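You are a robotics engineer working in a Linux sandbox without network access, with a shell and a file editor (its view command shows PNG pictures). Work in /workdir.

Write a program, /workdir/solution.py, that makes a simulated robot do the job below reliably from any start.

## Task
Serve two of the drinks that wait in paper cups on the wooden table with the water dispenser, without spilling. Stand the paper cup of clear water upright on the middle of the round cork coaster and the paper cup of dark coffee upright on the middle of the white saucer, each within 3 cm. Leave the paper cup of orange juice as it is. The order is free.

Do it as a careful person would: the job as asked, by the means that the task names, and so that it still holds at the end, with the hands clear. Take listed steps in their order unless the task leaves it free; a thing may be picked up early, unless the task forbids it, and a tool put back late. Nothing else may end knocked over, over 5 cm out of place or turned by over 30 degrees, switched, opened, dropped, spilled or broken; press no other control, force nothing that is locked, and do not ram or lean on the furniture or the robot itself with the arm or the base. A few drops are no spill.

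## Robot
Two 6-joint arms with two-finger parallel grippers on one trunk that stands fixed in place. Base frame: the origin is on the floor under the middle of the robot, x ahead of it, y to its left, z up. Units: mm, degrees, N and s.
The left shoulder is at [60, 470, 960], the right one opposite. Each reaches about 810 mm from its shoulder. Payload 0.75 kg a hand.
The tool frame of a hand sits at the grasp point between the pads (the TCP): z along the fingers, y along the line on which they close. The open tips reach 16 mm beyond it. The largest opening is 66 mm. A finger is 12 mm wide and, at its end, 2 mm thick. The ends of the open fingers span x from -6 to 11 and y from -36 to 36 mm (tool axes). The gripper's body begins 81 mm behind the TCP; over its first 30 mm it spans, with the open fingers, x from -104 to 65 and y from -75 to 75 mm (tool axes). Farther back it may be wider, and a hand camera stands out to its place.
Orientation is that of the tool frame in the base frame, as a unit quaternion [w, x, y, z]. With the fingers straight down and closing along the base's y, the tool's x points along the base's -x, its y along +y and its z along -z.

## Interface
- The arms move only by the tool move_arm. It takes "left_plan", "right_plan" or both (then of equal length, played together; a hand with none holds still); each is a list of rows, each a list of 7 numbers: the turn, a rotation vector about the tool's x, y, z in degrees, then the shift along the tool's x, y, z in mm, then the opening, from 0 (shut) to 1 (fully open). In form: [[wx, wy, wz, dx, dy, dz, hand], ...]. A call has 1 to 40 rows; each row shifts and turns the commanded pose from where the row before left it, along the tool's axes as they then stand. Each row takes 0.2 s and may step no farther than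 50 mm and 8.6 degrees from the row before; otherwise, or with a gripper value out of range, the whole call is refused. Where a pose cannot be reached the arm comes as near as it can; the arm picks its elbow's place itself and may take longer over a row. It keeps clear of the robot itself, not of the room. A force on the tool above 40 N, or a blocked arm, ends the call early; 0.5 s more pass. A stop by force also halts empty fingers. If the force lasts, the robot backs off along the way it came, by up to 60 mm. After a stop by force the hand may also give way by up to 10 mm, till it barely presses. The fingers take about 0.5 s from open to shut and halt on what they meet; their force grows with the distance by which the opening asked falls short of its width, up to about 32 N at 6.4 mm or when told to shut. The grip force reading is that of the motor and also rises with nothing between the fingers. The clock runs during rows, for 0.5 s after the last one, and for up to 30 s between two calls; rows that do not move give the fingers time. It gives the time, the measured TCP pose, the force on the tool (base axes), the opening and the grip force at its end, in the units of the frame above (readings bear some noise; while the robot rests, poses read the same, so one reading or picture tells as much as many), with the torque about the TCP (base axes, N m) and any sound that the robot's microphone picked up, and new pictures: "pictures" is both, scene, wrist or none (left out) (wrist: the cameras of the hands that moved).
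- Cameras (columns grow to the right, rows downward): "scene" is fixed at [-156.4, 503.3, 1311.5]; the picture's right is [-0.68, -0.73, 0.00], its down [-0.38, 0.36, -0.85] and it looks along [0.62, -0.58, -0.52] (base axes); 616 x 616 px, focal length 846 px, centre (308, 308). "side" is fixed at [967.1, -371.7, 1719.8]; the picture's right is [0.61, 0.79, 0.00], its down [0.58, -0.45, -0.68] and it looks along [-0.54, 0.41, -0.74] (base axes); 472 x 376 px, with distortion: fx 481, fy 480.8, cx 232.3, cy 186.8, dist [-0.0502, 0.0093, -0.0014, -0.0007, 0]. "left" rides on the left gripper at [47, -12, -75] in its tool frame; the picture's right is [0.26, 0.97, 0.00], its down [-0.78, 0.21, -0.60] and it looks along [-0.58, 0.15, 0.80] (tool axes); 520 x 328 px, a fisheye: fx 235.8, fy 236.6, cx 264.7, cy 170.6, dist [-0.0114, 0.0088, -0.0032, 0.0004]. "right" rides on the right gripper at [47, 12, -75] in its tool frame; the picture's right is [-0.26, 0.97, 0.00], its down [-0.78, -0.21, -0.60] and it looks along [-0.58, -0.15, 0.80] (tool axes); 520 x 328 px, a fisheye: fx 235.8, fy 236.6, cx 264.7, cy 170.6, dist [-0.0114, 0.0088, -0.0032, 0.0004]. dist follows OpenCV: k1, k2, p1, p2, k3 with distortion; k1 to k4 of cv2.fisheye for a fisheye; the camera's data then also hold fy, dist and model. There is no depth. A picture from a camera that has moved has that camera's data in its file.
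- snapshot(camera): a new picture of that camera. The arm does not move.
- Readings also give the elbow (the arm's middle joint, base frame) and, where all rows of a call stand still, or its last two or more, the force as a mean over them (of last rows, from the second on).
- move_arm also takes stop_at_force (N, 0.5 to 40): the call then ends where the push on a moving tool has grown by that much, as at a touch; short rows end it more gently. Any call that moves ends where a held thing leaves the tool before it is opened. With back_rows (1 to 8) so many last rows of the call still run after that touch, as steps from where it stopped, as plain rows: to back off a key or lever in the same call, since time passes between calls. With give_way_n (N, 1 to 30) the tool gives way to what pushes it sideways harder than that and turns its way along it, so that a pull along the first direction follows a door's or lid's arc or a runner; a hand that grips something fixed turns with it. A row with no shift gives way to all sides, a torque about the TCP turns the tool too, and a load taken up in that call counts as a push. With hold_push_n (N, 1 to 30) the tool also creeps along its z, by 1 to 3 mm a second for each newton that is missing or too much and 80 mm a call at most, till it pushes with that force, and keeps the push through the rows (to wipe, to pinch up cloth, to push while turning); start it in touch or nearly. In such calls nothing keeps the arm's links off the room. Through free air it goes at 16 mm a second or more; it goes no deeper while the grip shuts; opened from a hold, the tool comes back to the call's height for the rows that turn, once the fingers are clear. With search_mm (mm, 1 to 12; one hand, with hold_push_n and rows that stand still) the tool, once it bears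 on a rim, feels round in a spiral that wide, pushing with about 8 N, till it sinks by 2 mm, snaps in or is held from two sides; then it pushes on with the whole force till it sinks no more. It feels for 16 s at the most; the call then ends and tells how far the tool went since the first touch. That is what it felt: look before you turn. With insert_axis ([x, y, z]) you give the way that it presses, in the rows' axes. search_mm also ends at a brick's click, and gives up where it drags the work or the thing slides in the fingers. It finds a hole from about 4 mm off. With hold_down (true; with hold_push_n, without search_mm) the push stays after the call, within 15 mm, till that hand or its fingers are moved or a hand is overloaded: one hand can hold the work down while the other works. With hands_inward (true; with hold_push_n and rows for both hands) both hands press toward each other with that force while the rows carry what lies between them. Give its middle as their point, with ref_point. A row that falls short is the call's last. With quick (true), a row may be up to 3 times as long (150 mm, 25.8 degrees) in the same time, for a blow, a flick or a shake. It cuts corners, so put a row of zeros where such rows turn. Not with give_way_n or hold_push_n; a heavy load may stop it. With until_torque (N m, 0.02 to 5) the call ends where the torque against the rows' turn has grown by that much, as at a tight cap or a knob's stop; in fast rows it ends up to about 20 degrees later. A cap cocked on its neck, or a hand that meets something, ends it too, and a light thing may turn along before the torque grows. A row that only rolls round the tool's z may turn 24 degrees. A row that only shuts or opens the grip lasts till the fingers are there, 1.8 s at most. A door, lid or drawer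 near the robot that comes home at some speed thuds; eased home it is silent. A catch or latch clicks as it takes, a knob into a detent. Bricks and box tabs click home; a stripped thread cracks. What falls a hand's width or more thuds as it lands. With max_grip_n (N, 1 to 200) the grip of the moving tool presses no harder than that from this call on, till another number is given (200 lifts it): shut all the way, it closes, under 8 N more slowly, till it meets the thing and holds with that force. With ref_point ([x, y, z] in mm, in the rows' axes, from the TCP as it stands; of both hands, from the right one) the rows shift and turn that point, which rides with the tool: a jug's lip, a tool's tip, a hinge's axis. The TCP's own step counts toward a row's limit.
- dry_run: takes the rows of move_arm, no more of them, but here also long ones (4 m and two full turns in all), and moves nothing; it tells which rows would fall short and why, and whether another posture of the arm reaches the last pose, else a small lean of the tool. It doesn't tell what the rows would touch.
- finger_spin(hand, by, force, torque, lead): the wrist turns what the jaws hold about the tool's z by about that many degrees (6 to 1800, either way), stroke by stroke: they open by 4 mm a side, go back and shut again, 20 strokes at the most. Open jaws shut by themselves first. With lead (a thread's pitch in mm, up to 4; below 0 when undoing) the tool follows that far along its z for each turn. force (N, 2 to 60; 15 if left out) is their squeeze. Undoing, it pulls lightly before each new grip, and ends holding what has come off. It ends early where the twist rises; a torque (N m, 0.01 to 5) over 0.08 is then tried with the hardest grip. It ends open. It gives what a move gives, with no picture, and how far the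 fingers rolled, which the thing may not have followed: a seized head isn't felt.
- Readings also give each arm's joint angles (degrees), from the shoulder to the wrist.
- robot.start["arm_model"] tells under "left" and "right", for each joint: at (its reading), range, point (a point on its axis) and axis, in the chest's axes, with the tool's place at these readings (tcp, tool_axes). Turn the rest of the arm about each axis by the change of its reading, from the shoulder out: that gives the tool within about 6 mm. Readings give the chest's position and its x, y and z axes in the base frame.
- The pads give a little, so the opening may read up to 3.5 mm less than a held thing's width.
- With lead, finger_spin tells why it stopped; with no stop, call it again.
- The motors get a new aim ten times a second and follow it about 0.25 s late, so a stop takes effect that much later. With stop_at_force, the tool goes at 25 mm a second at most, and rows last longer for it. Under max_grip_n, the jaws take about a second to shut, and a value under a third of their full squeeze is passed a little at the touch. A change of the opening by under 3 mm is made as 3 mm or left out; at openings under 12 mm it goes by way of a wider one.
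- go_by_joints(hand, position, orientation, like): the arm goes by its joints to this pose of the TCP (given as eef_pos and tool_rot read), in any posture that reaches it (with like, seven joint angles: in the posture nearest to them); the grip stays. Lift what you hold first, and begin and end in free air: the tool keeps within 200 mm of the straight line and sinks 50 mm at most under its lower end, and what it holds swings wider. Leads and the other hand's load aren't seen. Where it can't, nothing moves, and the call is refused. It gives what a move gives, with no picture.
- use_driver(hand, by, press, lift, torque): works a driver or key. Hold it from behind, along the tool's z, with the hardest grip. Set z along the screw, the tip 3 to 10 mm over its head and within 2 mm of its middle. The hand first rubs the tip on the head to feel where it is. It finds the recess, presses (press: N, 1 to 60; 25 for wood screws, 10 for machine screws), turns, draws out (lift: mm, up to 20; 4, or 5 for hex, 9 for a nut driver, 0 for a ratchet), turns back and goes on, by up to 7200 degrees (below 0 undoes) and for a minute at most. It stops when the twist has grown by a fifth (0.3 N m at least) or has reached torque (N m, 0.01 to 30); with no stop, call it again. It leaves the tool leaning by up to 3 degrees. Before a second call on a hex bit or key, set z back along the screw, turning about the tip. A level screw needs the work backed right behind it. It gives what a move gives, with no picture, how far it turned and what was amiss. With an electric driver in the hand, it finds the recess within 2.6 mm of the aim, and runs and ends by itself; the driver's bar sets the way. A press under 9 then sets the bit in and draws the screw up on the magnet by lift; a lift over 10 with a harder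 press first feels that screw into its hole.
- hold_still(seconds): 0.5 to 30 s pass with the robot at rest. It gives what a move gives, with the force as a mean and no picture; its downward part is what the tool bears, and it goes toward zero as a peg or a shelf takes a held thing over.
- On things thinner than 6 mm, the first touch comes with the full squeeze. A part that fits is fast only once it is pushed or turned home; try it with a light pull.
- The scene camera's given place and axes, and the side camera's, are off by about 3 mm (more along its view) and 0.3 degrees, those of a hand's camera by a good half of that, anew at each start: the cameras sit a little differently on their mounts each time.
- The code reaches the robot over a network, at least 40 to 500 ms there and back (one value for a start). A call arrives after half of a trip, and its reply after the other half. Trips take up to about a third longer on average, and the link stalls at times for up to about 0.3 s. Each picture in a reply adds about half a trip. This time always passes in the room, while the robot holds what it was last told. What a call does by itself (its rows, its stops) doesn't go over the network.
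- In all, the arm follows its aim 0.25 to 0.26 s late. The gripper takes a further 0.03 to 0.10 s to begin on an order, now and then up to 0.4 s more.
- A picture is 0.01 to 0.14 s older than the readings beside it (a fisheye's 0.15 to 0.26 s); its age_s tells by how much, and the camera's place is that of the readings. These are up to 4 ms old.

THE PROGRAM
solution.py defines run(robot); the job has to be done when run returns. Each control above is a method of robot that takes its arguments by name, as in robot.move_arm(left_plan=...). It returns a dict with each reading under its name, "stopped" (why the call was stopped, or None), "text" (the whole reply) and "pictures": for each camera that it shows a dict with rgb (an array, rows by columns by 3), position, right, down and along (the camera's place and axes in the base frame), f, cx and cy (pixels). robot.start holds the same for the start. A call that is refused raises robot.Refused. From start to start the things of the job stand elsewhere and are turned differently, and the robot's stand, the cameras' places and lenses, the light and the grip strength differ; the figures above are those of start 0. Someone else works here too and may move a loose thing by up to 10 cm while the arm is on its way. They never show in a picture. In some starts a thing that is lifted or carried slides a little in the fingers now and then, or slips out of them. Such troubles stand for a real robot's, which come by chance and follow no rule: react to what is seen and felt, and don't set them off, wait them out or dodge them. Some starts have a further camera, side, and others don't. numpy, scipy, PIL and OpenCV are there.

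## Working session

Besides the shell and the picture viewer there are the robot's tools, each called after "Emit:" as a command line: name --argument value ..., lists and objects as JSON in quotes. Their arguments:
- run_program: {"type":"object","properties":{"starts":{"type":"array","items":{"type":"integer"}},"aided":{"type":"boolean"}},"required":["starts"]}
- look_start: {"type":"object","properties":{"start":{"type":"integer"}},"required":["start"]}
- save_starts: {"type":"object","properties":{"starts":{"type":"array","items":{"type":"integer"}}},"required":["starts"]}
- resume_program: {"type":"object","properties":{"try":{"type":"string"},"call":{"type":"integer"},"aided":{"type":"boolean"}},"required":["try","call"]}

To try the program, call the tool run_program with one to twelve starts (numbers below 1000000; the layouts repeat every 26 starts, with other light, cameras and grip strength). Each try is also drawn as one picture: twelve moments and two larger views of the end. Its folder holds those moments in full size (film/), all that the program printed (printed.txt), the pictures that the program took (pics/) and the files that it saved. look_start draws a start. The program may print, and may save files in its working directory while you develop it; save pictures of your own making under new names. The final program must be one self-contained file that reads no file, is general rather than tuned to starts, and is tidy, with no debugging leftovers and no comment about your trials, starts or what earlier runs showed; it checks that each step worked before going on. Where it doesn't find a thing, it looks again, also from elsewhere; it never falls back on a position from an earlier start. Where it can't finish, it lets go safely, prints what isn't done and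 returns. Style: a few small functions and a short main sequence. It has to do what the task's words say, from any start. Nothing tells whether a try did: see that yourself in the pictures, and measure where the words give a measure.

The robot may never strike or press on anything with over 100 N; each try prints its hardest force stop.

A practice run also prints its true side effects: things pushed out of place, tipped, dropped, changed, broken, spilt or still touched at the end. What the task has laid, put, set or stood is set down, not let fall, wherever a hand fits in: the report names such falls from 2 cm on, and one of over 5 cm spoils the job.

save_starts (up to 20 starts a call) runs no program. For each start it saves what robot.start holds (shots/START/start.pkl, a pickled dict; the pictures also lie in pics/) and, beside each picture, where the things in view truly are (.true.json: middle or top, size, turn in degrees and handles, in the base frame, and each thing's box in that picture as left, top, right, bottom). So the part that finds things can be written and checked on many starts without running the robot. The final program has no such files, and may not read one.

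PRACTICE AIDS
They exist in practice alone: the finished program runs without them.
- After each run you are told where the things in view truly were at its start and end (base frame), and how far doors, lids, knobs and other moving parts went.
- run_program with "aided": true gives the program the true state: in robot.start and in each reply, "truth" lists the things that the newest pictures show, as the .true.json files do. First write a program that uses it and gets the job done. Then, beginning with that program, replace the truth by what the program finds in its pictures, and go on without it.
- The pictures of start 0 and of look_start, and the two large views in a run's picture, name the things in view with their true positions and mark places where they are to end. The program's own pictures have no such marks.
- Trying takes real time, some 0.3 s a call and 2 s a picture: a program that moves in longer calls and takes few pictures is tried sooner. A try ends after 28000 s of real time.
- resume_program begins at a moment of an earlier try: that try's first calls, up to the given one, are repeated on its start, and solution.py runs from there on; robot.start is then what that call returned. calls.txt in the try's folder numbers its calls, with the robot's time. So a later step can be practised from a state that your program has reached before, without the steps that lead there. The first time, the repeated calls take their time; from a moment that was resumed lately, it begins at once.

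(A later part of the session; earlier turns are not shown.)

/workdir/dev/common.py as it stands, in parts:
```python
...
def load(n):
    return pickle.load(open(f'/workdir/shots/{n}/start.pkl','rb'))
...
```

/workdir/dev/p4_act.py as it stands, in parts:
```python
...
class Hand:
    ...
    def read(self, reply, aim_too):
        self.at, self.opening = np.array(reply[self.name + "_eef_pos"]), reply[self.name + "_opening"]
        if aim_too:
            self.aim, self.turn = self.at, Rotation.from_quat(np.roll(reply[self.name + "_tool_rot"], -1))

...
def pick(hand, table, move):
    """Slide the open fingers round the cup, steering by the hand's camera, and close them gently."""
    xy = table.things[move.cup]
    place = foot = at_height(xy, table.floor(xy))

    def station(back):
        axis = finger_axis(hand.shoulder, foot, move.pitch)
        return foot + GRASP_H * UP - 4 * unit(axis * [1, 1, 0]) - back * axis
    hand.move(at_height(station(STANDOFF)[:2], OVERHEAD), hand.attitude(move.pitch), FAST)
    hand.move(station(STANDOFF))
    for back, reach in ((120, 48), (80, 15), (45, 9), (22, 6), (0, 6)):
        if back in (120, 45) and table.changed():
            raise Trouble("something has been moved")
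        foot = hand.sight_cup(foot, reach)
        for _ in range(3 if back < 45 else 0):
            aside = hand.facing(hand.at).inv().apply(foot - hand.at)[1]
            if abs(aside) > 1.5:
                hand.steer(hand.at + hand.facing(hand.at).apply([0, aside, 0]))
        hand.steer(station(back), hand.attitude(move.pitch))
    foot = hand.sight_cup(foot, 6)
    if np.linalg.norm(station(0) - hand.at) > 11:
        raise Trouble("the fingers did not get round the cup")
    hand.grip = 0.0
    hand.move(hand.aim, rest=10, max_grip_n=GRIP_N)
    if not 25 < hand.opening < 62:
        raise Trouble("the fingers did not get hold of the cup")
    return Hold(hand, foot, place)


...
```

```bash
cd /workdir; cut -c1-200 runs/008_start1/log.txt | sed 's/  */ /g'
```

```text
 TRUE paper cup [556.0, 11.0, 790.0] tilt 0 | paper cup [468.0, 175.0, 790.0] tilt 0 | coaster [462.0, -52.0, 753.0] tilt 0 | saucer [375.0, 77.0, 760.0] tilt 0 | paper cup [630.0, 374.0, 790.0
#1 t5.2 L 23 rows d [-28.3 222.2 5.7] at [424.2 404.1 974.8] open 66.0 0.0 F [14.4 -3.5 2.5] j456 [ 0.7 64. -0.1] 
#2 t10.8 R 25 rows d [ 15. -308.6 -46. ] at [ 424.3 -405.4 974.4] open 66.0 0.2 F [12.8 3.8 -0.3] j456 [ 0.9 63.9 -0.6] 
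 look scene:#3 saucer [372.3 78.6] 0.99; coaster [460.9 -51.7] 0.95; coffee [465.8 177.4] 0.86; water [555.9 11.1] 0.6;
 look side:#4 saucer [379.9 74.6] 0.94; coaster [461.8 -51.7] 0.64; juice [633.3 374.3] 0.72; water [562.9 7.5] 0.69; coffee [471.8 172.9] 0.62;
PLAN [Move(cup='water', hand='right', pitch=38.0, to=array([460.9, -51.7])), Move(cup='coffee', hand='left', pitch=38.0, to=array([372.3, 78.6]))] unseen set()
#5 t17.2 R 23 rows d [-132.2 262.7 120.7] at [454.8 -88.5 954.2] open 66.0 0.2 F [ -9.8 -11.7 0.9] j456 [-2.9 6.7 3. ] 
 TRUE drip grille [833.0, -60.0, 776.0] tilt 1 | drip tray [833.0, -61.0, 767.0] tilt 0
#6 t19.9 R 10 rows d [49.9 -0. 39. ] at [458.7 -82.7 895.8] open 66.0 0.0 F [0.4 0.7 5.5] j456 [ 5. -3.6 -4.8] 
 TRUE folding chair [425.0, -224.0, 356.0] tilt 0
 look scene:#7 saucer [372.4 78.6] 0.99; coaster [461. -51.7] 0.95; coffee [465.6 177.2] 0.86; water [555.9 11. ] 0.6;
 look side:#8 saucer [380.1 74.4] 0.93; coaster [461.8 -51.7] 0.66; juice [633. 374.3] 0.72; water [563. 7.4] 0.69; coffee [471.8 173. ] 0.6;
#9 cup fit 0.70 foot-tcp [ 140.6 4.9 -143.4] lean [-0.7 -1.9]
#10 t24.2 R 9 rows d [ 4.1 4. 56.2] at [483.6 -53.3 855.6] open 66.0 0.1 F [-10.7 -9.7 6.1] j456 [-0.3 -5.3 2.6] 
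 TRUE water dispenser [911.0, 17.0, 933.0] tilt 0
#11 cup fit 0.71 foot-tcp [ 98.8 2.4 -102.5] lean [-0.8 -2. ]
#12 t26.7 R 7 rows d [-2.2 2.2 38.1] at [504.9 -29.7 834.7] open 66.0 0.1 F [-12.5 -11.9 4.2] j456 [ 3.2 -4.1 -0.8] 
 look scene:#13 saucer [372.4 78.6] 0.99; coaster [462.9 -53.4] 0.65; coffee [465.8 177.5] 0.86; water [555.9 11. ] 0.59;
 look side:#14 saucer [380. 74.6] 0.94; coaster [461.6 -51.8] 0.63; juice [633.3 374.3] 0.72; water [562.8 7.6] 0.72; coffee [471.8 173.2] 0.6;
#15 cup fit 0.69 foot-tcp [ 64.9 0.6 -80.8] lean [-1. -2.]
#16 t30.3 R 6 rows d [ 1.4 0.5 33.1] at [523.8 -11.5 813.3] open 66.0 0.1 F [-15. -12.7 5.9] j456 [ 4.5 -2.2 -2. ] 
#17 cup fit 0.81 foot-tcp [ 37.4 1.3 -59.3] lean [-1.3 -1.7]
#18 t32.3 R 5 rows d [ 1.3 1.1 21.1] at [534.3 0.8 799. ] open 66.0 0.0 F [-15.9 -12.3 6.1] j456 [ 7.6 -0.8 -5.1] 
#19 cup fit 0.62 foot-tcp [ 20. -0.6 -45.1] lean [-2.8 -1.8]
#20 t34.3 R 5 rows d [ 0.8 -0.7 20.7] at [544.9 12.8 785.3] open 66.0 0.1 F [-17.3 -13.8 6.5] j456 [ 5.1 1.1 -2.8] 
#21 cup fit 0.57 foot-tcp [ 2.9 -2. -30.9] lean [-2.9 -1.5]
#22 t38.6 R 12 rows d [0. 0. 0.] at [546. 13.5 784.7] open 49.2 3.4 F [-7.5 -7.3 4.8] j456 [ 5. 1.2 -2.7] 
 TRUE paper cup [556.0, 12.0, 790.0] tilt 0
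#23#24 t41.3 R 7 rows d [-16. 0.7 -12. ] at [543.3 11.7 782.9] open 48.0 3.7 F [12. 12. -9.2] j456 [2. 3. 0.4] 
 TRUE paper cup [554.0, 10.0, 790.0] tilt 0
#25 hold match 0.84 slid 1.75 open 48.0 place [553.2 9.3 749.9]
#26 t43.6 R 7 rows d [-16. 0.7 -12.1] at [541.6 10.7 793.4] open 48.0 3.8 F [ 18.5 15.8 -13.8] j456 [ 2.8 4.8 -0.3] 
 TRUE paper cup [552.0, 9.0, 801.0] tilt 0
#27 hold match 0.72 slid 1.50 open 48.0 place [551.5 8.3 760.2]
#28 t45.3 R 4 rows d [-7.8 0.3 -5.9] at [541.6 10.7 801.6] open 48.0 3.9 F [ 13.7 12. -11.9] j456 [ 2.5 6. -0.1] 
 TRUE paper cup [552.0, 9.0, 809.0] tilt 0
#29 hold match 0.74 slid 1.75 open 48.0 place [551.5 8.3 768.6]
#30 t48.8 R 13 rows d [ 30.9 9.1 -40.5] at [501.6 -19.3 807.3] open 48.0 4.1 F [ 15.3 14.5 -10.9] j456 [ 3.8 -2.5 -1.4] 
 TRUE paper cup [513.0, -22.0, 814.0] tilt 1
#31 hold match 0.75 slid 1.75 open 48.0 place [511.5 -21.5 774.3]
 look scene:#32 saucer [372.5 79.3] 0.99; coffee [465.7 177.6] 0.86; water [500.8 -15.7] 0.49;
 look side:#33 saucer [379.9 74.7] 0.95; coaster [462. -51.6] 0.63; juice [632.7 374.4] 0.72; coffee [471.4 172.7] 0.58;
#34 t54.0 R 14 rows d [ 34.8 14.4 -45.3] at [451.1 -49.6 812.4] open 48.0 3.7 F [ 12.6 12.8 -11.5] j456 [ 0.8 -10.4 1.7] 
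 TRUE paper cup [463.0, -52.0, 819.0] tilt 1
#35 hold match 0.74 slid 1.75 open 48.0 place [461.1 -51.6 779.4]
 look scene:#36 saucer [372.2 78.7] 0.99; coaster [461.8 -52. ] 0.6; coffee [465.8 177.5] 0.86; water [449.3 -48.4] 0.49;
 look side:#37 TRUE paper cup [462.0, -52.0, 820.0] tilt 1
 saucer [380. 74.6] 0.93; coaster [461.9 -52.4] 0.49; juice [633.3 374.3] 0.72; coffee [471.4 172.7] 0.59;
#38 hold match 0.74 slid 1.75 open 48.0 place [461.1 -51.6 779.4]
 disc 0.42 seen-guess [ 5.2 2.5 -2.7] seen-foot [ 2.5 5.2 -32.2]
#39 t57.3 R 4 rows d [-3. 2.6 4.1] at [450.5 -45.9 815.4] open 48.0 4.1 F [-3.5 -3.9 -5.9] j456 [ 0.6 -10.4 1.8] 
 TRUE paper cup [462.0, -49.0, 822.0] tilt 1
#40 hold match 0.74 slid 1.75 open 48.0 place [458.8 -53.3 785.2]
#41 t59.4 R 6 rows d [12. -0.5 9.1] at [453.7 -41.8 817.5] open 48.0 3.9 F [-10.9 -11.2 5.1] j456 [ 0.4 -12.1 2. ] 
 TRUE paper cup [465.0, -45.0, 825.0] tilt 2
#42 hold match 0.73 slid 1.75 open 48.0 place [462. -49.2 787.3]
#43 t61.5 R 6 rows d [16.1 -1.1 5.7] at [453.5 -41.4 807.5] open 48.0 4.0 F [3.8 2.5 3.9] j456 [ 0.1 -14.9 2.3] 
 TRUE paper cup [465.0, -45.0, 815.0] tilt 3
#44 hold match 0.72 slid 1.75 open 48.0 place [461.8 -48.8 777.3]
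#45 t63.3 R 5 rows d [11.4 -1.3 2. ] at [450.1 -45. 796.4] open 48.0 3.7 F [1.9 3.9 4.3] j456 [ -0.1 -16.9 2.4] 
 TRUE paper cup [462.0, -48.0, 804.0] tilt 3
#46 hold match 0.66 slid 1.50 open 48.0 place [458.4 -52.4 765.9]
#47 t64.8 R 3 rows d [ 3. -1. 1.8] at [449.6 -46.6 792.7] open 48.0 4.1 F [0.9 2.6 4.2] j456 [ -0.4 -17.5 2.5] 
 TRUE paper cup [461.0, -50.0, 800.0] tilt 3
#48 hold match 0.70 slid 1.50 open 48.0 place [457.9 -54. 762.2]
#49 t66.3 R 3 rows d [ 1.7 -0.3 2.7] at [449.4 -47.7 788.7] open 48.0 4.5 F [ -9.4 -11.5 7.4] j456 [ 1.1 -17.8 1.5] 
 TRUE paper cup [462.0, -51.0, 796.0] tilt 0
#50 hold match 0.80 slid 2.50 open 48.0 place [457.7 -55.1 759.2]
#51 t68.3 R 5 rows d [0. 0. 0.] at [449.7 -47.5 788.7] open 66.0 0.0 F [-5.6 -8. 7.1] j456 [ 1.3 -17.8 1.4] 
#52 t69.8 R 4 rows d [-12.1 1. -6. ] at [448.1 -49.7 784.7] open 66.0 0.1 F [-3.1 -2.2 -5.1] j456 [ 1.5 -16.3 1.2] 
#53 t74.6 R 21 rows d [ -2.7 0.1 -159.1] at [ 365.6 -137.9 889.2] open 66.0 0.0 F [ 7.2 10.1 -10.2] j456 [ 1.2 -14.4 1.4] 
#54 t76.2 R 5 rows d [-45.7 1.9 -34.5] at [ 364.8 -140.9 940.2] open 66.0 0.1 F [ 0.6 2.7 -10.9] j456 [ 5.3 -2.3 -2.8] 
#55 t81.6 R 24 rows d [ 42.3 -255.6 -78.4] at [ 421.4 -403.5 982.4] open 66.0 0.1 F [-12.9 -1.8 -5.6] j456 [ 1. 62.9 -0.5] 
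 look scene:#56 saucer [372.4 78.6] 0.99; coaster [460.9 -51.6] 0.61; coffee [465.8 177.5] 0.86; water [460.6 -51.3] 0.77;
 look side:#57 saucer [380. 74.6] 0.94; coaster [462.2 -53.2] 0.41; juice [633. 374.3] 0.72; water [468. -55.] 0.69; coffee [471.7 172.6] 0.57;
PLAN [Move(cup='coffee', hand='left', pitch=38.0, to=array([372.4, 78.6]))] unseen set()
#58 t87.8 L 21 rows d [ 25.3 -161.8 24.4] at [355.2 259.2 953.1] open 66.0 0.0 F [ 5.3 -4.3 3.8] j456 [ 1.2 -1.3 -1.1] 
#59 t90.4 L 10 rows d [49.9 0. 39. ] at [355.4 255.1 892.8] open 66.0 0.1 F [ 0.3 -2.1 8.5] j456 [ 1.7 -19.2 -1.2] 
 look scene:#60 saucer [372.3 78.6] 0.99; coaster [460.9 -51.6] 0.6; coffee [465.8 177.5] 0.86; water [460.6 -51.2] 0.77;
 look side:#61 saucer [377.7 73.5] 0.9; coaster [462.2 -53.1] 0.4; juice [632.9 374.4] 0.74; water [468.2 -55.2] 0.68; coffee [474.2 173.3] 0.43;
#62 cup fit 0.83 foot-tcp [ 134.9 -4.8 -136.3] lean [-1.9 0.5]
#63 t94.7 L 8 rows d [ 2.3 -3.8 47.3] at [380.5 234.2 859.8] open 66.0 0.1 F [-7.9 6.1 6.6] j456 [ 0.5 -27.3 0. ] 
#64 cup fit 0.76 foot-tcp [ 102.1 -2.2 -103.5] lean [-2.2 0.5]
#65 t97.3 L 7 rows d [-2.7 -1.9 41.5] at [406.6 211.3 837.5] open 66.0 0.1 F [-6.9 4.4 6.7] j456 [ -0.2 -29.7 0.8] 
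 look scene:#66 saucer [372.3 78.6] 0.99; coaster [460.9 -51.6] 0.6; coffee [465.8 177.5] 0.86; water [460.6 -51.3] 0.76;
 look side:#67 saucer [378.1 73. ] 0.87; coaster [462.4 -53.3] 0.4; juice [633.7 374.2] 0.74; water [468. -55.1] 0.69;
#68 cup fit 0.76 foot-tcp [ 69.4 1.6 -82.8] lean [1.6 1.2]
#69 t101.5 L 7 rows d [ 1. 1.4 37.9] at [431.3 194.7 815.1] open 66.0 0.0 F [-7.9 4.4 8.1] j456 [ -0.7 -30.4 1.1] 
#70 cup fit 0.78 foot-tcp [ 36.5 -0.3 -58.1] lean [-2. 0.5]
#71 t103.8 L 5 rows d [ 1.2 -0.3 19.6] at [444. 186.1 801.8] open 66.0 0.2 F [-6.1 6.1 7.9] j456 [ -0.5 -30.5 1.1] 
#72 cup fit 0.70 foot-tcp [ 20.9 -1. -44.5] lean [-2.1 0.8]
#73 t105.8 L 5 rows d [ 0.2 -1. 21.1] at [459. 174.2 790.9] open 66.0 0.1 F [-8. 7.7 6.3] j456 [ -0.3 -30.2 1.1] 
#74 cup fit 0.63 foot-tcp [ 1.7 -0.5 -34. ] lean [-2.6 0.3]
#75 t110.0 L 12 rows d [0. 0. 0.] at [458.7 172.6 790.1] open 50.1 3.5 F [-4.4 2.7 8.4] j456 [ -0.3 -30.2 0.8] 
 TRUE paper cup [467.0, 172.0, 790.0] tilt 0
#76#77 t112.6 L 9 rows d [-26.7 -0.3 -19.4] at [456.4 174. 806.9] open 48.9 3.6 F [ 7.9 -7.4 -14.5] j456 [ 0.3 -25.4 0.5] 
 TRUE paper cup [465.0, 174.0, 808.0] tilt 0
#78 hold match 0.89 slid 1.25 open 48.9 place [463.5 178.9 768. ]
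#79 t114.4 L 5 rows d [-12.1 -0.1 -8.8] at [456.8 173.7 821.5] open 48.9 3.2 F [ 7.3 -6.4 -13.3] j456 [ 0.3 -22.9 0.5] 
 TRUE paper cup [465.0, 173.0, 822.0] tilt 0
#80 hold match 0.85 slid 1.50 open 48.9 place [463.9 178.6 782.9]
#81 t118.5 L 16 rows d [ 2.3 -67.3 -2. ] at [411.7 125.9 821.7] open 48.9 3.7 F [ 8.4 -8.4 -11.9] j456 [ 0.7 -22.6 -0.1] 
 TRUE paper cup [420.0, 125.0, 823.0] tilt 1
#82 hold match 0.84 slid 1.50 open 48.9 place [419.4 129.8 783.1]
 look scene:#83 saucer [373.8 76. ] 0.8; coaster [460.8 -51.6] 0.6; water [460.7 -51.3] 0.76; coffee [403.8 135.8] 0.49;
 look side:#84 saucer [375.7 70.1] 0.75; coaster [461.6 -53.7] 0.43; juice [633.2 374.4] 0.74; water [468. -55.1] 0.69;
#85 t124.4 L 16 rows d [ -2.6 -69. 4.7] at [365.4 78.4 824.9] open 48.9 3.3 F [-1.6 3.3 -4.7] j456 [ 0.8 -22. -0.1] 
 TRUE paper cup [373.0, 78.0, 826.0] tilt 0
#86 TRUE paper cup [373.0, 78.0, 827.0] tilt 0
 hold match 0.75 slid 1.50 open 48.9 place [373.5 81.3 786.3]
 look scene:#87 saucer [374.6 76.6] 0.79; coaster [460.9 -51.6] 0.6; water [460.6 -51.3] 0.76; coffee [352.3 86. ] 0.56;
 look side:#88 TRUE paper cup [373.0, 77.0, 827.0] tilt 0
 saucer [374.6 78.2] 0.66; juice [633.1 374.4] 0.74; water [469.2 -56.3] 0.44;
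#89 TRUE paper cup [374.0, 77.0, 827.0] tilt 0
 hold match 0.75 slid 1.50 open 48.9 place [373.5 81.3 786.3]
 disc 0.49 seen-guess [-0.8 0.9 0.7] seen-foot [ 1.3 -3.5 -35.6]
#90 t127.8 L 3 rows d [-0.4 -1.7 0.6] at [364.6 76.8 825.9] open 48.9 3.9 F [-2.8 5.9 -4. ] j456 [ 0.6 -21.9 -0.2] 
 TRUE paper cup [372.0, 76.0, 827.0] tilt 0
#91 hold match 0.75 slid 1.50 open 48.9 place [372.5 78.4 786.6]
#92 t129.8 L 6 rows d [12.9 0.2 9.4] at [365.5 74.5 819.7] open 48.9 3.2 F [-5.4 6.7 5.9] j456 [ 0.7 -24. -0.2] 
 TRUE paper cup [373.0, 74.0, 821.0] tilt 1
#93 hold match 0.76 slid 1.50 open 48.9 place [373.4 76.1 780.4]
#94 t131.7 L 5 rows d [11.3 0.8 5.3] at [365.3 74.1 809.8] open 48.9 3.2 F [0.3 1.5 5.5] j456 [ 0.4 -26.3 0. ] 
 TRUE paper cup [373.0, 73.0, 811.0] tilt 1
#95 hold match 0.78 slid 1.25 open 48.9 place [373.2 75.7 770.3]
#96 t133.5 L 4 rows d [6.5 1.2 1.5] at [364.9 74.4 804.3] open 48.9 3.5 F [ 1.8 -3.2 4.5] j456 [ 0.2 -27.5 0.1] 
 TRUE paper cup [373.0, 74.0, 806.0] tilt 1
#97 hold match 0.83 slid 1.25 open 48.9 place [372.8 76. 764.8]
#98 t134.9 L 3 rows d [3.6 1.3 0.1] at [365.1 76.9 801.7] open 48.9 3.5 F [ 1.6 -3.6 5.4] j456 [ 0.3 -28. 0.1] 
 TRUE paper cup [373.0, 76.0, 803.0] tilt 1
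#99 hold match 0.84 slid 1.25 open 48.9 place [373. 78.6 762.2]
#100 t136.4 L 3 rows d [ 2.6 -0.4 1.6] at [365. 77.3 798.7] open 48.9 3.1 F [ 1.8 -1.9 5.8] j456 [ 0.3 -28.4 0.1] 
 TRUE paper cup [373.0, 77.0, 800.0] tilt 1
#101 hold match 0.86 slid 1.25 open 48.9 place [372.9 79. 759.2]
#102 t137.9 L 3 rows d [ 2.3 -0.6 1.9] at [364.7 78.2 794.9] open 48.9 3.8 F [1.4 0.8 4.8] j456 [ 0.4 -28.9 0.2] 
 TRUE paper cup [372.0, 77.0, 797.0] tilt 1
#103 hold match 0.88 slid 1.25 open 48.9 place [372.6 79.9 755.4]
#104 t139.3 L 3 rows d [ 1.8 -0.9 2.6] at [364.7 77.4 793.9] open 49.2 3.6 F [-5.8 6.6 9.2] j456 [ 0.7 -29.7 0.1] 
 TRUE paper cup [373.0, 77.0, 796.0] tilt 0
#105 hold match 0.90 slid 2.00 open 49.2 place [372.6 79.1 755.1]
#106 t140.8 L 3 rows d [ 2.2 -0.4 2.1] at [365. 77. 792.3] open 48.9 3.7 F [-4. 4.5 9.7] j456 [ 0.4 -30.4 0.1] 
 TRUE paper cup [373.0, 76.0, 796.0] tilt 1
#107 hold match 0.89 slid 3.75 open 48.9 place [372.9 78.7 755.3]
#108 t142.8 L 5 rows d [0. 0. 0.] at [365.1 77.6 790.4] open 66.0 0.1 F [-3.5 4.8 5.4] j456 [ 0.9 -30.4 -0.3] 
 TRUE paper cup [372.0, 76.0, 796.0] tilt 0
#109 t144.3 L 4 rows d [-11. 2.9 -5.4] at [362.8 80.2 785.3] open 66.0 0.1 F [ 0.4 -3.4 -11.4] j456 [ 0.4 -28.5 0. ] 
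#110 t148.9 L 20 rows d [ -5.5 -0.1 -156.3] at [290.6 173. 890.3] open 66.0 0.2 F [ 5.5 -8.2 -10. ] j456 [ 0.9 -21. -0.4] 
#111 t150.7 L 5 rows d [-46.4 -0.6 -33.7] at [290.5 177.1 943. ] open 66.0 0.0 F [ 0.5 -1. -12.3] j456 [ 2.6 -5.5 -2.1] 
#112 t156.3 L 25 rows d [-17.2 261. -39.8] at [422. 404.2 981.6] open 66.0 0.1 F [-11.9 0.6 -5.4] j456 [ 0.6 63.5 -0.2] 
 look scene:#113 saucer [370.3 78.4] 0.85; coaster [460.9 -51.6] 0.6; water [460.6 -51.3] 0.77; coffee [369.3 76.9] 0.73;
 look side:#114 saucer [377. 76.5] 0.81; coffee [377. 74.3] 0.84; juice [632.9 374.4] 0.73; water [469.6 -57. ] 0.54;
PLAN [] unseen set()
```

View /workdir/runs/008_start1/film.png

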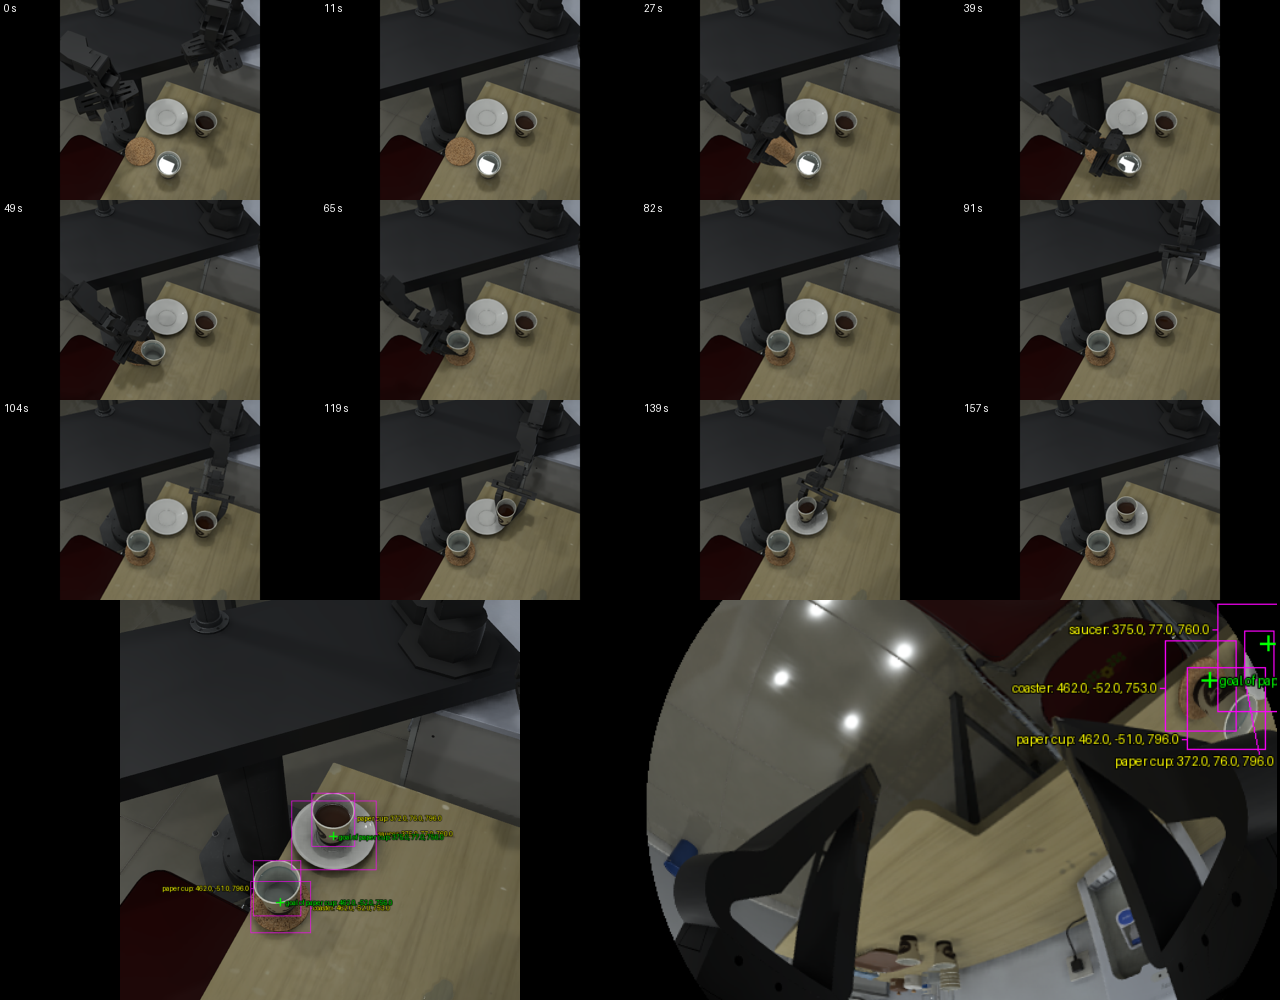

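```bash
cd /workdir/dev; sed -i 's/hand.move(hand.aim, rest=10, max_grip_n=GRIP_N)/hand.move(hand.aim, rest=18, max_grip_n=GRIP_N)/' p4_act.py
cat > digest.py <<'EOF'
import sys,re,glob,numpy as np
for d in sys.argv[1:]:
    L=open(d+'/log.txt').read().split('\n'); print('==',d,open(d+'/printed.txt').read().strip().replace('\n',' | ')[-400:])
    fits=[];holds=[];tilts=[]
    def flush():
        if fits or holds: print('     fits',fits,'match min',min([h[0] for h in holds],default=None),'slid',[h[1] for i,h in enumerate(holds) if i==0 or h[1]!=holds[i-1][1]],'open',sorted({round(h[2]) for h in holds}),'tilt',max(tilts,default=None))
        fits.clear();holds.clear();tilts.clear()
    for l in L:
        l=re.sub(' +',' ',l)
        if l.startswith('PLAN') or 'replan' in l:
            flush(); print('  ',re.sub(r"Move\(cup=|hand=|pitch=|to=array|'|\.0\b|[()]",'',l)[:200])
        m=re.search(r'cup fit ([\d.-]+)',l)
        if m: fits.append(round(float(m[1]),2))
        m=re.search(r'hold match ([\d.-]+) slid ([\d.-]+) open ([\d.]+)',l)
        if m: holds.append(tuple(map(float,m.groups())))
        tilts+= [int(t) for t in re.findall(r'paper cup \[[^\]]*\] tilt (\d+)',l)]
        if l.startswith(' disc'): print('    ',l)
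        m=re.match(r'#\d+ t.*j456 \[[^\]]*\] (.+)',l)
        if m and m[1].strip(): print('     !',l[:14],m[1][:230])
    flush()
EOF
python3 digest.py ../runs/008_start1
```

```text
== ../runs/008_start1 The coffee is on the saucer. | The water is on the coaster.
   PLAN [water, right, 38, [460.9, -51.7], coffee, left, 38, [372.3, 78.6]] unseen set
      disc 0.42 seen-guess [ 5.2 2.5 -2.7] seen-foot [ 2.5 5.2 -32.2]
     fits [0.7, 0.71, 0.69, 0.81, 0.62, 0.57] match min 0.66 slid [1.75, 1.5, 1.75, 1.5, 2.5] open [48] tilt 3
   PLAN [coffee, left, 38, [372.4, 78.6]] unseen set
      disc 0.49 seen-guess [-0.8 0.9 0.7] seen-foot [ 1.3 -3.5 -35.6]
     fits [0.83, 0.76, 0.76, 0.78, 0.7, 0.63] match min 0.75 slid [1.25, 1.5, 1.25, 2.0, 3.75] open [49] tilt 1
   PLAN [] unseen set
```

Emit:
run_program --starts '[26,30,32,36,37,38]' --aided true

```text
start 26: the program ran to its end; ended at 201 s after 117 calls; force stops 0; side effects: none; picture: runs/009_start26/film.png
truly, at the start (base frame, mm): paper cup middle [543.0, 78.0, 790.0], turned -113.0 degrees; coaster top [471.0, -14.0, 756.0], turned 127.0 degrees; paper cup middle [441.0, 211.0, 790.0], turned 52.0 degrees; saucer top [302.0, 151.0, 756.0], turned -45.0 degrees; paper cup middle [556.0, 448.0, 790.0], turned -45.0 degrees; coaster middle [471.0, -14.0, 753.0], turned 127.0 degrees; saucer middle [302.0, 151.0, 760.0], turned -45.0 degrees
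truly, at the end (base frame, mm): paper cup middle [469.0, -13.0, 796.0], turned -123.0 degrees; coaster top [471.0, -14.0, 756.0], turned 127.0 degrees; paper cup middle [299.0, 150.0, 796.0], turned 31.0 degrees; saucer top [302.0, 151.0, 756.0], turned -45.0 degrees; saucer middle [302.0, 151.0, 760.0], turned -45.0 degrees
truly, parts that move: hot tap lever turns from 0 (shut) to 13 (open) degrees: -0 at the start, -0 to -0 on the way, -0 at the end; cold tap lever turns from 0 (shut) to 13 (open) degrees: -0 at the start, -0 to -0 on the way, -0 at the end
The coffee is on the saucer.
The water is on the coaster.

start 30: the program ran to its end; ended at 290 s after 178 calls; force stops 0; side effects: none; picture: runs/009_start30/film.png
truly, at the start (base frame, mm): paper cup middle [617.0, 70.0, 790.0], turned 97.0 degrees; coaster top [479.0, -1.0, 756.0], turned -36.0 degrees; paper cup middle [561.0, 193.0, 790.0], turned -160.0 degrees; saucer top [363.0, 92.0, 756.0], turned -43.0 degrees; saucer middle [363.0, 92.0, 760.0], turned -43.0 degrees; coaster middle [479.0, -1.0, 753.0], turned -36.0 degrees; paper cup middle [617.0, 433.0, 790.0], turned -45.0 degrees
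truly, at the end (base frame, mm): paper cup middle [479.0, 4.0, 796.0], turned 98.0 degrees; coaster top [480.0, -1.0, 756.0], turned -36.0 degrees; paper cup middle [360.0, 89.0, 796.0], turned 178.0 degrees; saucer top [363.0, 92.0, 756.0], turned -43.0 degrees; saucer middle [363.0, 92.0, 760.0], turned -43.0 degrees
truly, parts that move: hot tap lever turns from 0 (shut) to 13 (open) degrees: -0 at the start, -0 to -0 on the way, -0 at the end; cold tap lever turns from 0 (shut) to 13 (open) degrees: -0 at the start, -0 to -0 on the way, -0 at the end
The coffee is on the saucer.
The water is on the coaster.

start 32: the program crashed; ended at 26 s after 16 calls; force stops 1, the hardest at 45 N; side effects: none; picture: runs/009_start32/film.png
truly, at the start (base frame, mm): paper cup middle [475.0, 75.0, 790.0], turned -3.0 degrees; coaster top [376.0, 4.0, 756.0], turned 51.0 degrees; paper cup middle [398.0, 183.0, 790.0], turned 86.0 degrees; saucer top [267.0, 115.0, 756.0], turned -45.0 degrees; coaster middle [376.0, 4.0, 753.0], turned 51.0 degrees; saucer middle [267.0, 115.0, 760.0], turned -45.0 degrees; paper cup middle [521.0, 412.0, 790.0], turned -45.0 degrees; hot tap lever middle [763.0, -65.0, 913.0], turned to -0.0 degrees (shut 0.0, open 13.0)
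truly, at the end (base frame, mm): paper cup middle [475.0, 75.0, 790.0], turned -3.0 degrees; coaster top [376.0, 4.0, 756.0], turned 51.0 degrees; paper cup middle [398.0, 183.0, 790.0], turned 86.0 degrees; saucer top [267.0, 115.0, 756.0], turned -45.0 degrees; paper cup middle [521.0, 412.0, 790.0], turned -45.0 degrees
truly, parts that move: hot tap lever turns from 0 (shut) to 13 (open) degrees: -0 at the start, -0 to -0 on the way, -0 at the end
Traceback (most recent call last):
  File "solution.py", line 5, in run
    try: p4_act.run(spy)
         ~~~~~~~~~~^^^^^
  File "/workdir/dev/p4_act.py", line 255, in run
    unseen = survey(table, hands)
  File "/workdir/dev/p4_act.py", line 145, in survey
    hand.hover(*lookout)
    ~~~~~~~~~~^^^^^^^^^^
  File "/workdir/dev/p4_act.py", line 69, in hover
    self.move(aim, self.attitude(80), FAST)
    ~~~~~~~~~^^^^^^^^^^^^^^^^^^^^^^^^^^^^^^
  File "/workdir/dev/p4_act.py", line 57, in move
    raise Trouble(f"the {self.name} arm stopped: {reply['stopped']}")
p1_vision.Trouble: the left arm stopped: stopped in row 19 (left hand): the force on the tool passed its limit at 45 N (the readings are from after the stop); the commanded pose is now the measured one

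start 36: the program ran to its end; ended at 241 s after 174 calls; force stops 0; side effects: none; picture: runs/009_start36/film.png
truly, at the start (base frame, mm): paper cup middle [592.0, 128.0, 790.0], turned -155.0 degrees; coaster top [512.0, -7.0, 756.0], turned -23.0 degrees; paper cup middle [525.0, 255.0, 790.0], turned -177.0 degrees; saucer top [420.0, 148.0, 756.0], turned 132.0 degrees; saucer middle [420.0, 148.0, 760.0], turned 132.0 degrees; coaster middle [512.0, -7.0, 753.0], turned -23.0 degrees; paper cup middle [656.0, 419.0, 790.0], turned -45.0 degrees
truly, at the end (base frame, mm): paper cup middle [516.0, -13.0, 796.0], turned -170.0 degrees; coaster top [512.0, -7.0, 756.0], turned -23.0 degrees; paper cup middle [418.0, 149.0, 796.0], turned 166.0 degrees; saucer top [420.0, 148.0, 756.0], turned 132.0 degrees; paper cup middle [656.0, 419.0, 790.0], turned -45.0 degrees; saucer middle [420.0, 148.0, 760.0], turned 132.0 degrees
truly, parts that move: hot tap lever turns from 0 (shut) to 13 (open) degrees: -0 at the start, -0 to -0 on the way, -0 at the end; cold tap lever turns from 0 (shut) to 13 (open) degrees: -0 at the start, -0 to -0 on the way, -0 at the end
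The coffee is on the saucer.
The water is on the coaster.

start 37: the program ran to its end; ended at 274 s after 200 calls; force stops 0; side effects: none; picture: runs/009_start37/film.png
truly, at the start (base frame, mm): paper cup middle [617.0, 95.0, 790.0], turned -143.0 degrees; coaster top [597.0, -66.0, 756.0], turned -41.0 degrees; paper cup middle [520.0, 274.0, 790.0], turned 159.0 degrees; saucer top [376.0, 157.0, 756.0], turned -64.0 degrees; coaster middle [597.0, -66.0, 753.0], turned -41.0 degrees; paper cup middle [661.0, 477.0, 790.0], turned -45.0 degrees; saucer middle [376.0, 157.0, 760.0], turned -64.0 degrees; hot tap lever middle [798.0, -29.0, 913.0], turned to -0.0 degrees (shut 0.0, open 13.0)
truly, at the end (base frame, mm): paper cup middle [599.0, -67.0, 796.0], turned -156.0 degrees; coaster top [597.0, -66.0, 756.0], turned -41.0 degrees; paper cup middle [386.0, 157.0, 796.0], turned 139.0 degrees; saucer top [376.0, 157.0, 756.0], turned -64.0 degrees; paper cup middle [661.0, 477.0, 790.0], turned -45.0 degrees; saucer middle [376.0, 157.0, 760.0], turned -64.0 degrees; coaster middle [597.0, -66.0, 753.0], turned -41.0 degrees
truly, parts that move: hot tap lever turns from 0 (shut) to 13 (open) degrees: -0 at the start, -0 to -0 on the way, -0 at the end; cold tap lever turns from 0 (shut) to 13 (open) degrees: -0 at the start, -0 to -0 on the way, -0 at the end
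The coffee is on the saucer.
The water is on the coaster.

start 38: the program ran to its end; ended at 239 s after 172 calls; force stops 0; side effects: none; picture: runs/009_start38/film.png
truly, at the start (base frame, mm): paper cup middle [614.0, 61.0, 790.0], turned -17.0 degrees; coaster top [579.0, -99.0, 756.0], turned 144.0 degrees; paper cup middle [537.0, 221.0, 790.0], turned 152.0 degrees; saucer top [440.0, 113.0, 756.0], turned 54.0 degrees; saucer middle [440.0, 113.0, 760.0], turned 54.0 degrees; coaster middle [579.0, -99.0, 753.0], turned 144.0 degrees; paper cup middle [653.0, 399.0, 790.0], turned -45.0 degrees
truly, at the end (base frame, mm): paper cup middle [583.0, -98.0, 796.0], turned -39.0 degrees; paper cup middle [437.0, 112.0, 796.0], turned 131.0 degrees; saucer top [440.0, 113.0, 756.0], turned 54.0 degrees; paper cup middle [653.0, 399.0, 790.0], turned -45.0 degrees; saucer middle [440.0, 113.0, 760.0], turned 54.0 degrees; coaster middle [579.0, -99.0, 753.0], turned 144.0 degrees
truly, parts that move: hot tap lever turns from 0 (shut) to 13 (open) degrees: -0 at the start, -0 to -0 on the way, -0 at the end; cold tap lever turns from 0 (shut) to 13 (open) degrees: -0 at the start, -0 to -0 on the way, -0 at the end
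The coffee is on the saucer.
The water is on the coaster.
```

```bash
cd /workdir; cut -c1-260 runs/009_start32/log.txt | sed 's/  */ /g'; python3 dev/digest.py runs/009_start{26,30,36,37,38}
```

```text
 TRUE paper cup [475.0, 75.0, 790.0] tilt 0 | paper cup [398.0, 183.0, 790.0] tilt 0 | coaster [376.0, 4.0, 753.0] tilt 0 | saucer [267.0, 115.0, 760.0] tilt 0 | paper cup [521.0, 412.0, 790.0] tilt 0
#1 t4.2 L 18 rows d [-64.1 136. -17.8] at [421.3 404.6 973.1] open 66.0 0.1 F [-5. -0.8 -6.8] j456 [ 0.4 63.7 0.1] 
#2 t10.6 R 29 rows d [ -43.4 -326.5 -5.1] at [ 424.4 -404.1 973.5] open 66.0 0.0 F [10.2 2.5 -1.8] j456 [ 1. 63.7 -0.3] 
 look scene:#3 saucer [266. 120.8] 0.99; coaster [378.7 6.4] 0.92; water [478.4 78.5] 0.81; coffee [400.1 188.8] 0.77;
 look side:#4 saucer [273. 112.] 0.79; coaster [378.2 3.2] 0.8; coffee [401.7 180.2] 0.8; water [479.4 71.9] 0.76;
 look scene:#5 saucer [266.2 120.7] 0.99; coaster [378.9 6.3] 0.92; water [478.4 78.6] 0.81; coffee [400. 188.9] 0.76;
 look side:#6 saucer [273.3 111.6] 0.79; coaster [378.5 3. ] 0.8; coffee [401.8 180.2] 0.79; water [479.5 71.9] 0.76;
 look left:#7 water [442.7 79.2] 0.59;
#8 t15.5 L 8 rows d [ -74.5 -143.1 13.1] at [447.7 247.2 982.1] open 66.0 0.2 F [-13.6 8.8 -4.8] j456 [ 0. 67.9 0.1] 
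 look scene:#9 saucer [266.1 120.8] 0.99; coaster [378.8 6.3] 0.92; water [478.4 78.6] 0.81; coffee [400.1 188.7] 0.77;
 look side:#10 saucer [273.1 112.1] 0.79; coaster [378.5 3.1] 0.8; coffee [402.3 180.5] 0.8; water [479.6 71.8] 0.76;
 look left:#11 water [466.8 80.6] 0.48; coffee [405.1 185.2] 0.41;
#12 t20.1 L 9 rows d [ -64.5 -168.8 11.4] at [394.6 74.3 982.1] open 66.0 0.1 F [-13.4 17. -6.8] j456 [-0.1 75.1 0. ] 
 look scene:#13 saucer [266.3 120.7] 0.99; coaster [378.8 6.4] 0.92; water [478.6 78.3] 0.81; coffee [400.3 188.7] 0.77;
 look side:#14 saucer [273.3 112. ] 0.79; coaster [378.6 3. ] 0.81; coffee [401.9 180.1] 0.79; water [479.8 71.7] 0.72;
 look left:#15 coaster [384.9 7.9] 0.86; water [486.5 61.3] 0.4;
#16 t26.2 L 20 rows d [105.1 457.9 -18.5] at [472.2 528.2 979.6] open 66.0 0.0 F [ 2.8 -1. 6.4] j456 [ 1.1 66.8 -0.9] stopped in row 19 (left hand): the force on the tool passed its limit at 45 N (the readings are from after the stop); the commanded pose is 
== runs/009_start26 The coffee is on the saucer. | The water is on the coaster.
   PLAN [coffee, left, 44, [295.8, 150.9], water, left, 44, [469.2, -16.9]] unseen set
      disc 0.51 seen-guess [2.8 0.3 0.5] seen-foot [ 3.4 -1.2 -29.5]
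     fits [0.79, 0.8, 0.74, 0.88, 0.72, 0.51] match min 0.73 slid [0.25, -4.25, -4.5, -3.75, -1.75] open [48] tilt 2
   PLAN [water, left, 44, [469.1, -16.8]] unseen set
      disc 0.36 seen-guess [-7. -0.9 0.3] seen-foot [ -6.7 6.5 -36.9]
     fits [0.72, 0.74, 0.67, 0.82, 0.59, 0.5] match min 0.78 slid [1.5, 1.25, 1.75, 3.25] open [48, 49] tilt 2
   PLAN [] unseen set
== runs/009_start30 The coffee is on the saucer. | The water is on the coaster.
   PLAN [coffee, left, 38, [354.3, 92.6], water, left, 38, [550., 60.], water, right, 38, [475.5, -5.1]] unseen set
      disc 0.50 seen-guess [3. 4.1 2. ] seen-foot [ 3.6 -1.2 -34.9]
     fits [0.66, 0.65, 0.62, 0.8, 0.69, 0.56] match min 0.76 slid [0.5, 0.75, 1.0, 0.75, 0.5, 0.75, 2.0] open [48] tilt 2
   PLAN [water, left, 38, [550., 60.], water, right, 38, [475. , -4.8]] unseen set
     fits [0.67, 0.7, 0.65, 0.65, 0.6, 0.62] match min 0.75 slid [0.0, -0.25, 0.0, -0.25, 0.25, 0.75, 1.75] open [48, 49] tilt 2
   PLAN [water, right, 38, [475.1, -5. ]] unseen set
      disc 0.42 seen-guess [ 3.2 5.8 -2.6] seen-foot [ -2. 3.9 -31.9]
     fits [0.7, 0.68, 0.68, 0.79, 0.66, 0.61] match min 0.77 slid [1.75, 1.25, 1.5, 1.75, 1.25, 1.0, 1.5, 2.25, 3.25] open [48] tilt 3
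   PLAN [] unseen set
== runs/009_start36 The coffee is on the saucer. | The water is on the coaster.
   PLAN [coffee, left, 38, [570., 300.], water, left, 38, [510.1, -8.5], coffee, left, 38, [418.5, 150.4]] unseen set
     fits [0.81, 0.81, 0.75, 0.87, 0.74, 0.5] match min 0.89 slid [0.5, 0.75, 0.5, 1.0, 1.5, 2.5] open [48] tilt 1
   PLAN [water, left, 38, [510.1, -8.6], coffee, left, 38, [418.5, 150.4]] unseen set
      disc 0.47 seen-guess [-1.4 12.1 -3.1] seen-foot [ 6.4 8.6 -46.1]
     fits [0.79, 0.76, 0.72, 0.77, 0.7, 0.68] match min 0.78 slid [1.75, 1.5, 1.75, 2.0, 1.75, 1.25, 1.5, 1.75, 2.25, 2.5, 4.25] open [48] tilt 2
   PLAN [coffee, left, 38, [418.2, 150.6]] unseen set
      disc 0.51 seen-guess [-0.9 3.7 3. ] seen-foot [ 0.8 4.9 -30.5]
     fits [0.81, 0.82, 0.77, 0.78, 0.71, 0.48] match min 0.85 slid [1.25, -2.75, -3.0, -3.25, -3.0, -1.75] open [47, 48] tilt 2
   PLAN [] unseen set
== runs/009_start37 The coffee is on the saucer. | The water is on the coaster.
   PLAN [coffee, left, 38, [375.3, 160.2], water, left, 44, [570., 40.], water, right, 38, [591.6, -60.7]] unseen set
      disc 0.49 seen-guess [10.7 4.5 -1.7] seen-foot [ 5.5 -6.5 -37.2]
     ! #91 t121.3 L 2 ["left hand out of reach, approached as far as the arm can: row 3 (row 3: the arm can't take that pose from this posture; short by 4.0 mm and 2.0 degrees)"]
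     fits [0.8, 0.78, 0.75, 0.82, 0.68, 0.52] match min 0.82 slid [0.5, 0.75, 0.5, 1.0, 2.0] open [48] tilt 2
   PLAN [water, left, 44, [570., 40.], water, right, 38, [591.6, -60.7]] unseen set
     fits [0.75, 0.71, 0.68, 0.85, 0.71, 0.51] match min 0.84 slid [0.25, 0.0, 0.5, 1.25, 2.75] open [48, 49] tilt 2
   PLAN [water, right, 38, [591.8, -62.1]] unseen set
      disc 0.43 seen-guess [ 3.6 -5.6 -2.7] seen-foot [ 8.4 -0.3 -27.6]
     fits [0.77, 0.8, 0.77, 0.9, 0.69, 0.56] match min 0.88 slid [1.0, 0.5, 1.0, 1.25, 1.0, 0.25, 1.0, 1.5, 3.0] open [49] tilt 3
   PLAN [] unseen set
== runs/009_start38 The coffee is on the saucer. | The water is on the coaster.
   PLAN [water, left, 44, [570., 40.], coffee, left, 38, [440.6, 114.5], water, right, 38, [581.9, -98.6]] unseen set
     fits [0.81, 0.79, 0.77, 0.9, 0.75, 0.51] match min 0.85 slid [3.0, 3.25, 3.0, 2.75, 3.5, 5.75] open [48] tilt 2
   PLAN [coffee, left, 38, [440.5, 114.4], water, right, 38, [581.9, -98.5]] unseen set
      disc 0.52 seen-guess [-5.8 -0.7 3.7] seen-foot [ -4.2 1.3 -30.1]
     fits [0.82, 0.81, 0.76, 0.84, 0.73, 0.48] match min 0.79 slid [2.0, 2.25, 2.0, 1.75, 2.5, 3.25, 4.25] open [48, 49] tilt 2
   PLAN [water, right, 38, [581.9, -98.5]] unseen set
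      disc 0.48 seen-guess [ 1.2 2.3 -2.4] seen-foot [ 0.6 1. -30.8]
     fits [0.67, 0.71, 0.68, 0.81, 0.66, 0.61] match min 0.72 slid [4.0, 3.75, 4.25, 4.5, 3.75, 3.5, 3.75, 5.25] open [47, 48, 49] tilt 3
   PLAN [] unseen set
```

View /workdir/runs/009_start32/film.png

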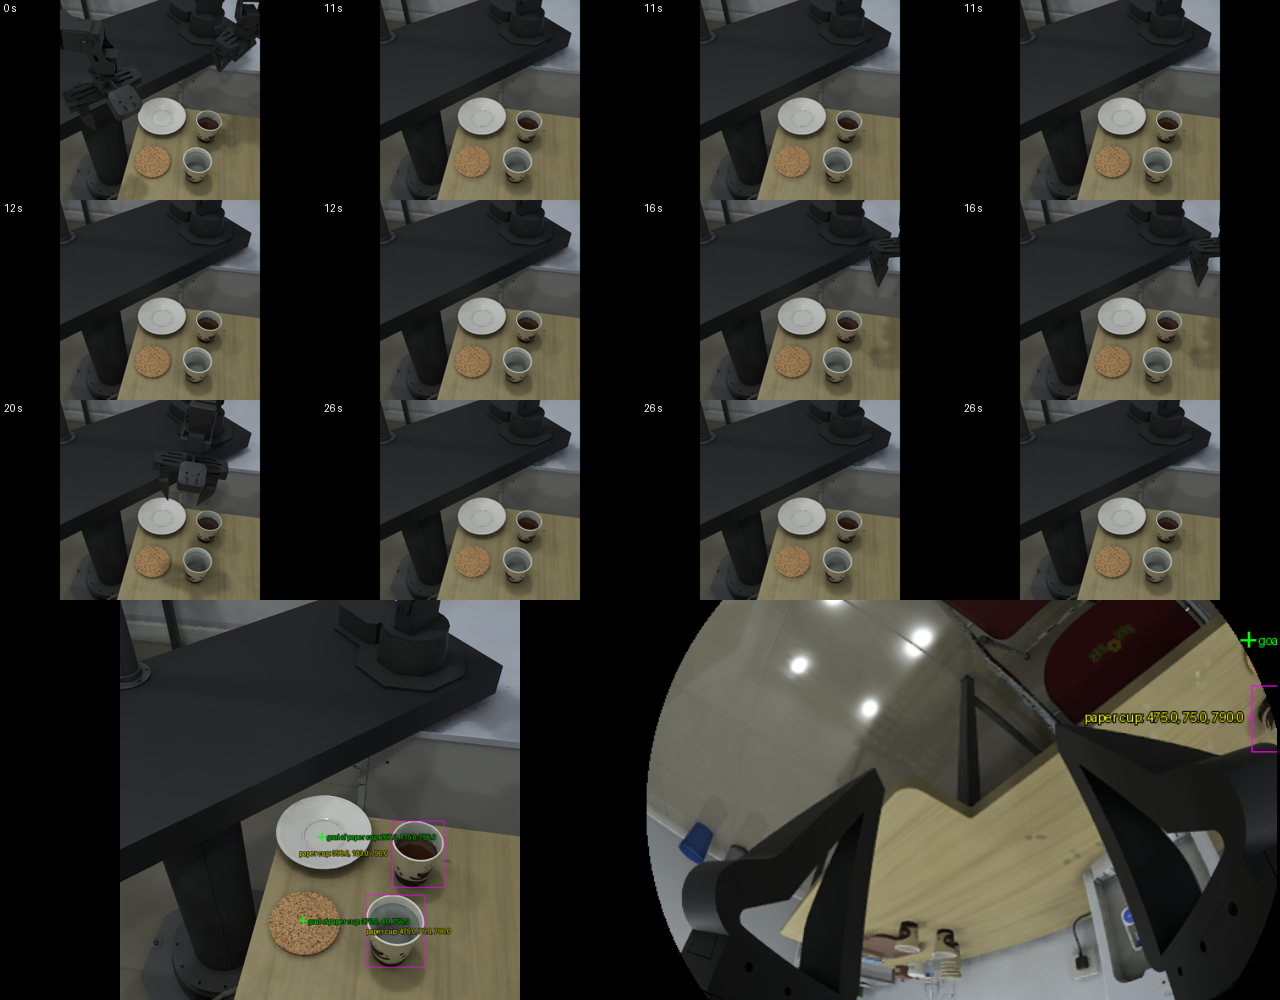

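```bash
cd /workdir; ls runs/009_start32/pics; python3 - <<'EOF'
import cv2,glob,numpy as np,pickle,sys
sys.path.append('dev')
C=pickle.load(open('runs/009_start32/log.pkl','rb'))
print(C[-1][2]['text'][:900])
ims=[C[i][2]['pictures']['left']['rgb'] for i in (0,7,11,15)]
ims=[(255*(i[:,:,::-1]/255.)**0.7).astype(np.uint8) for i in ims]
side=cv2.resize((255*(C[4][2]['pictures']['side']['rgb'][:,:,::-1]/255.)**0.7).astype(np.uint8),(824,656))
cv2.imwrite('view/m.png',np.hstack([np.vstack([np.hstack(ims[:2]),np.hstack(ims[2:])]),side]))
EOF
```

```text
000_left.json
000_left.png
000_right.json
000_right.png
000_scene.json
000_scene.png
000_side.json
000_side.png
004_scene.json
004_scene.png
005_side.json
005_side.png
006_scene.json
006_scene.png
007_side.json
007_side.png
008_left.json
008_left.png
010_scene.json
010_scene.png
011_side.json
011_side.png
012_left.json
012_left.png
014_scene.json
014_scene.png
015_side.json
015_side.png
016_left.json
016_left.png
time: 26.2
left_eef_pos: [472.2, 528.2, 979.6]
left_tool_rot: [0.079, -0.071, 0.994, -0.003]
left_contact_force: [2.8, -1.0, 6.4]
left_wrist_torque: [0.59, -1.24, 0.25]
left_opening: 66.0
left_finger_force: 0.0
left_joint angles: [-8.5, 6.7, 0.0, 97.5, 1.1, 66.8, -0.9]
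left_elbow: [153.1, 484.0, 1251.0]
right_eef_pos: [423.9, -404.5, 974.9]
right_tool_rot: [0.077, -0.087, 0.993, 0.014]
right_contact_force: [-4.1, -0.4, -1.9]
right_wrist_torque: [0.05, -0.4, 0.0]
right_opening: 66.0
right_finger_force: 0.1
right_joint angles: [9.7, -1.5, 0.0, 108.8, 1.0, 63.7, -0.8]
right_elbow: [110.8, -460.9, 1261.2]
left joints allow a turn about the tool's z of: [170.0, -170.0]
chest position: [-0.5, -0.1, 959.9]
chest axes: [[1.0, 0.0, 0.0004], [0.0, 1.0, 0.0002], [-0.0004, -0.0002, 1.0]]
stops so far: 1, the hardest at 45 N
stopped in row 19 (left hand): the force on the tool passed its limit at 45 
```

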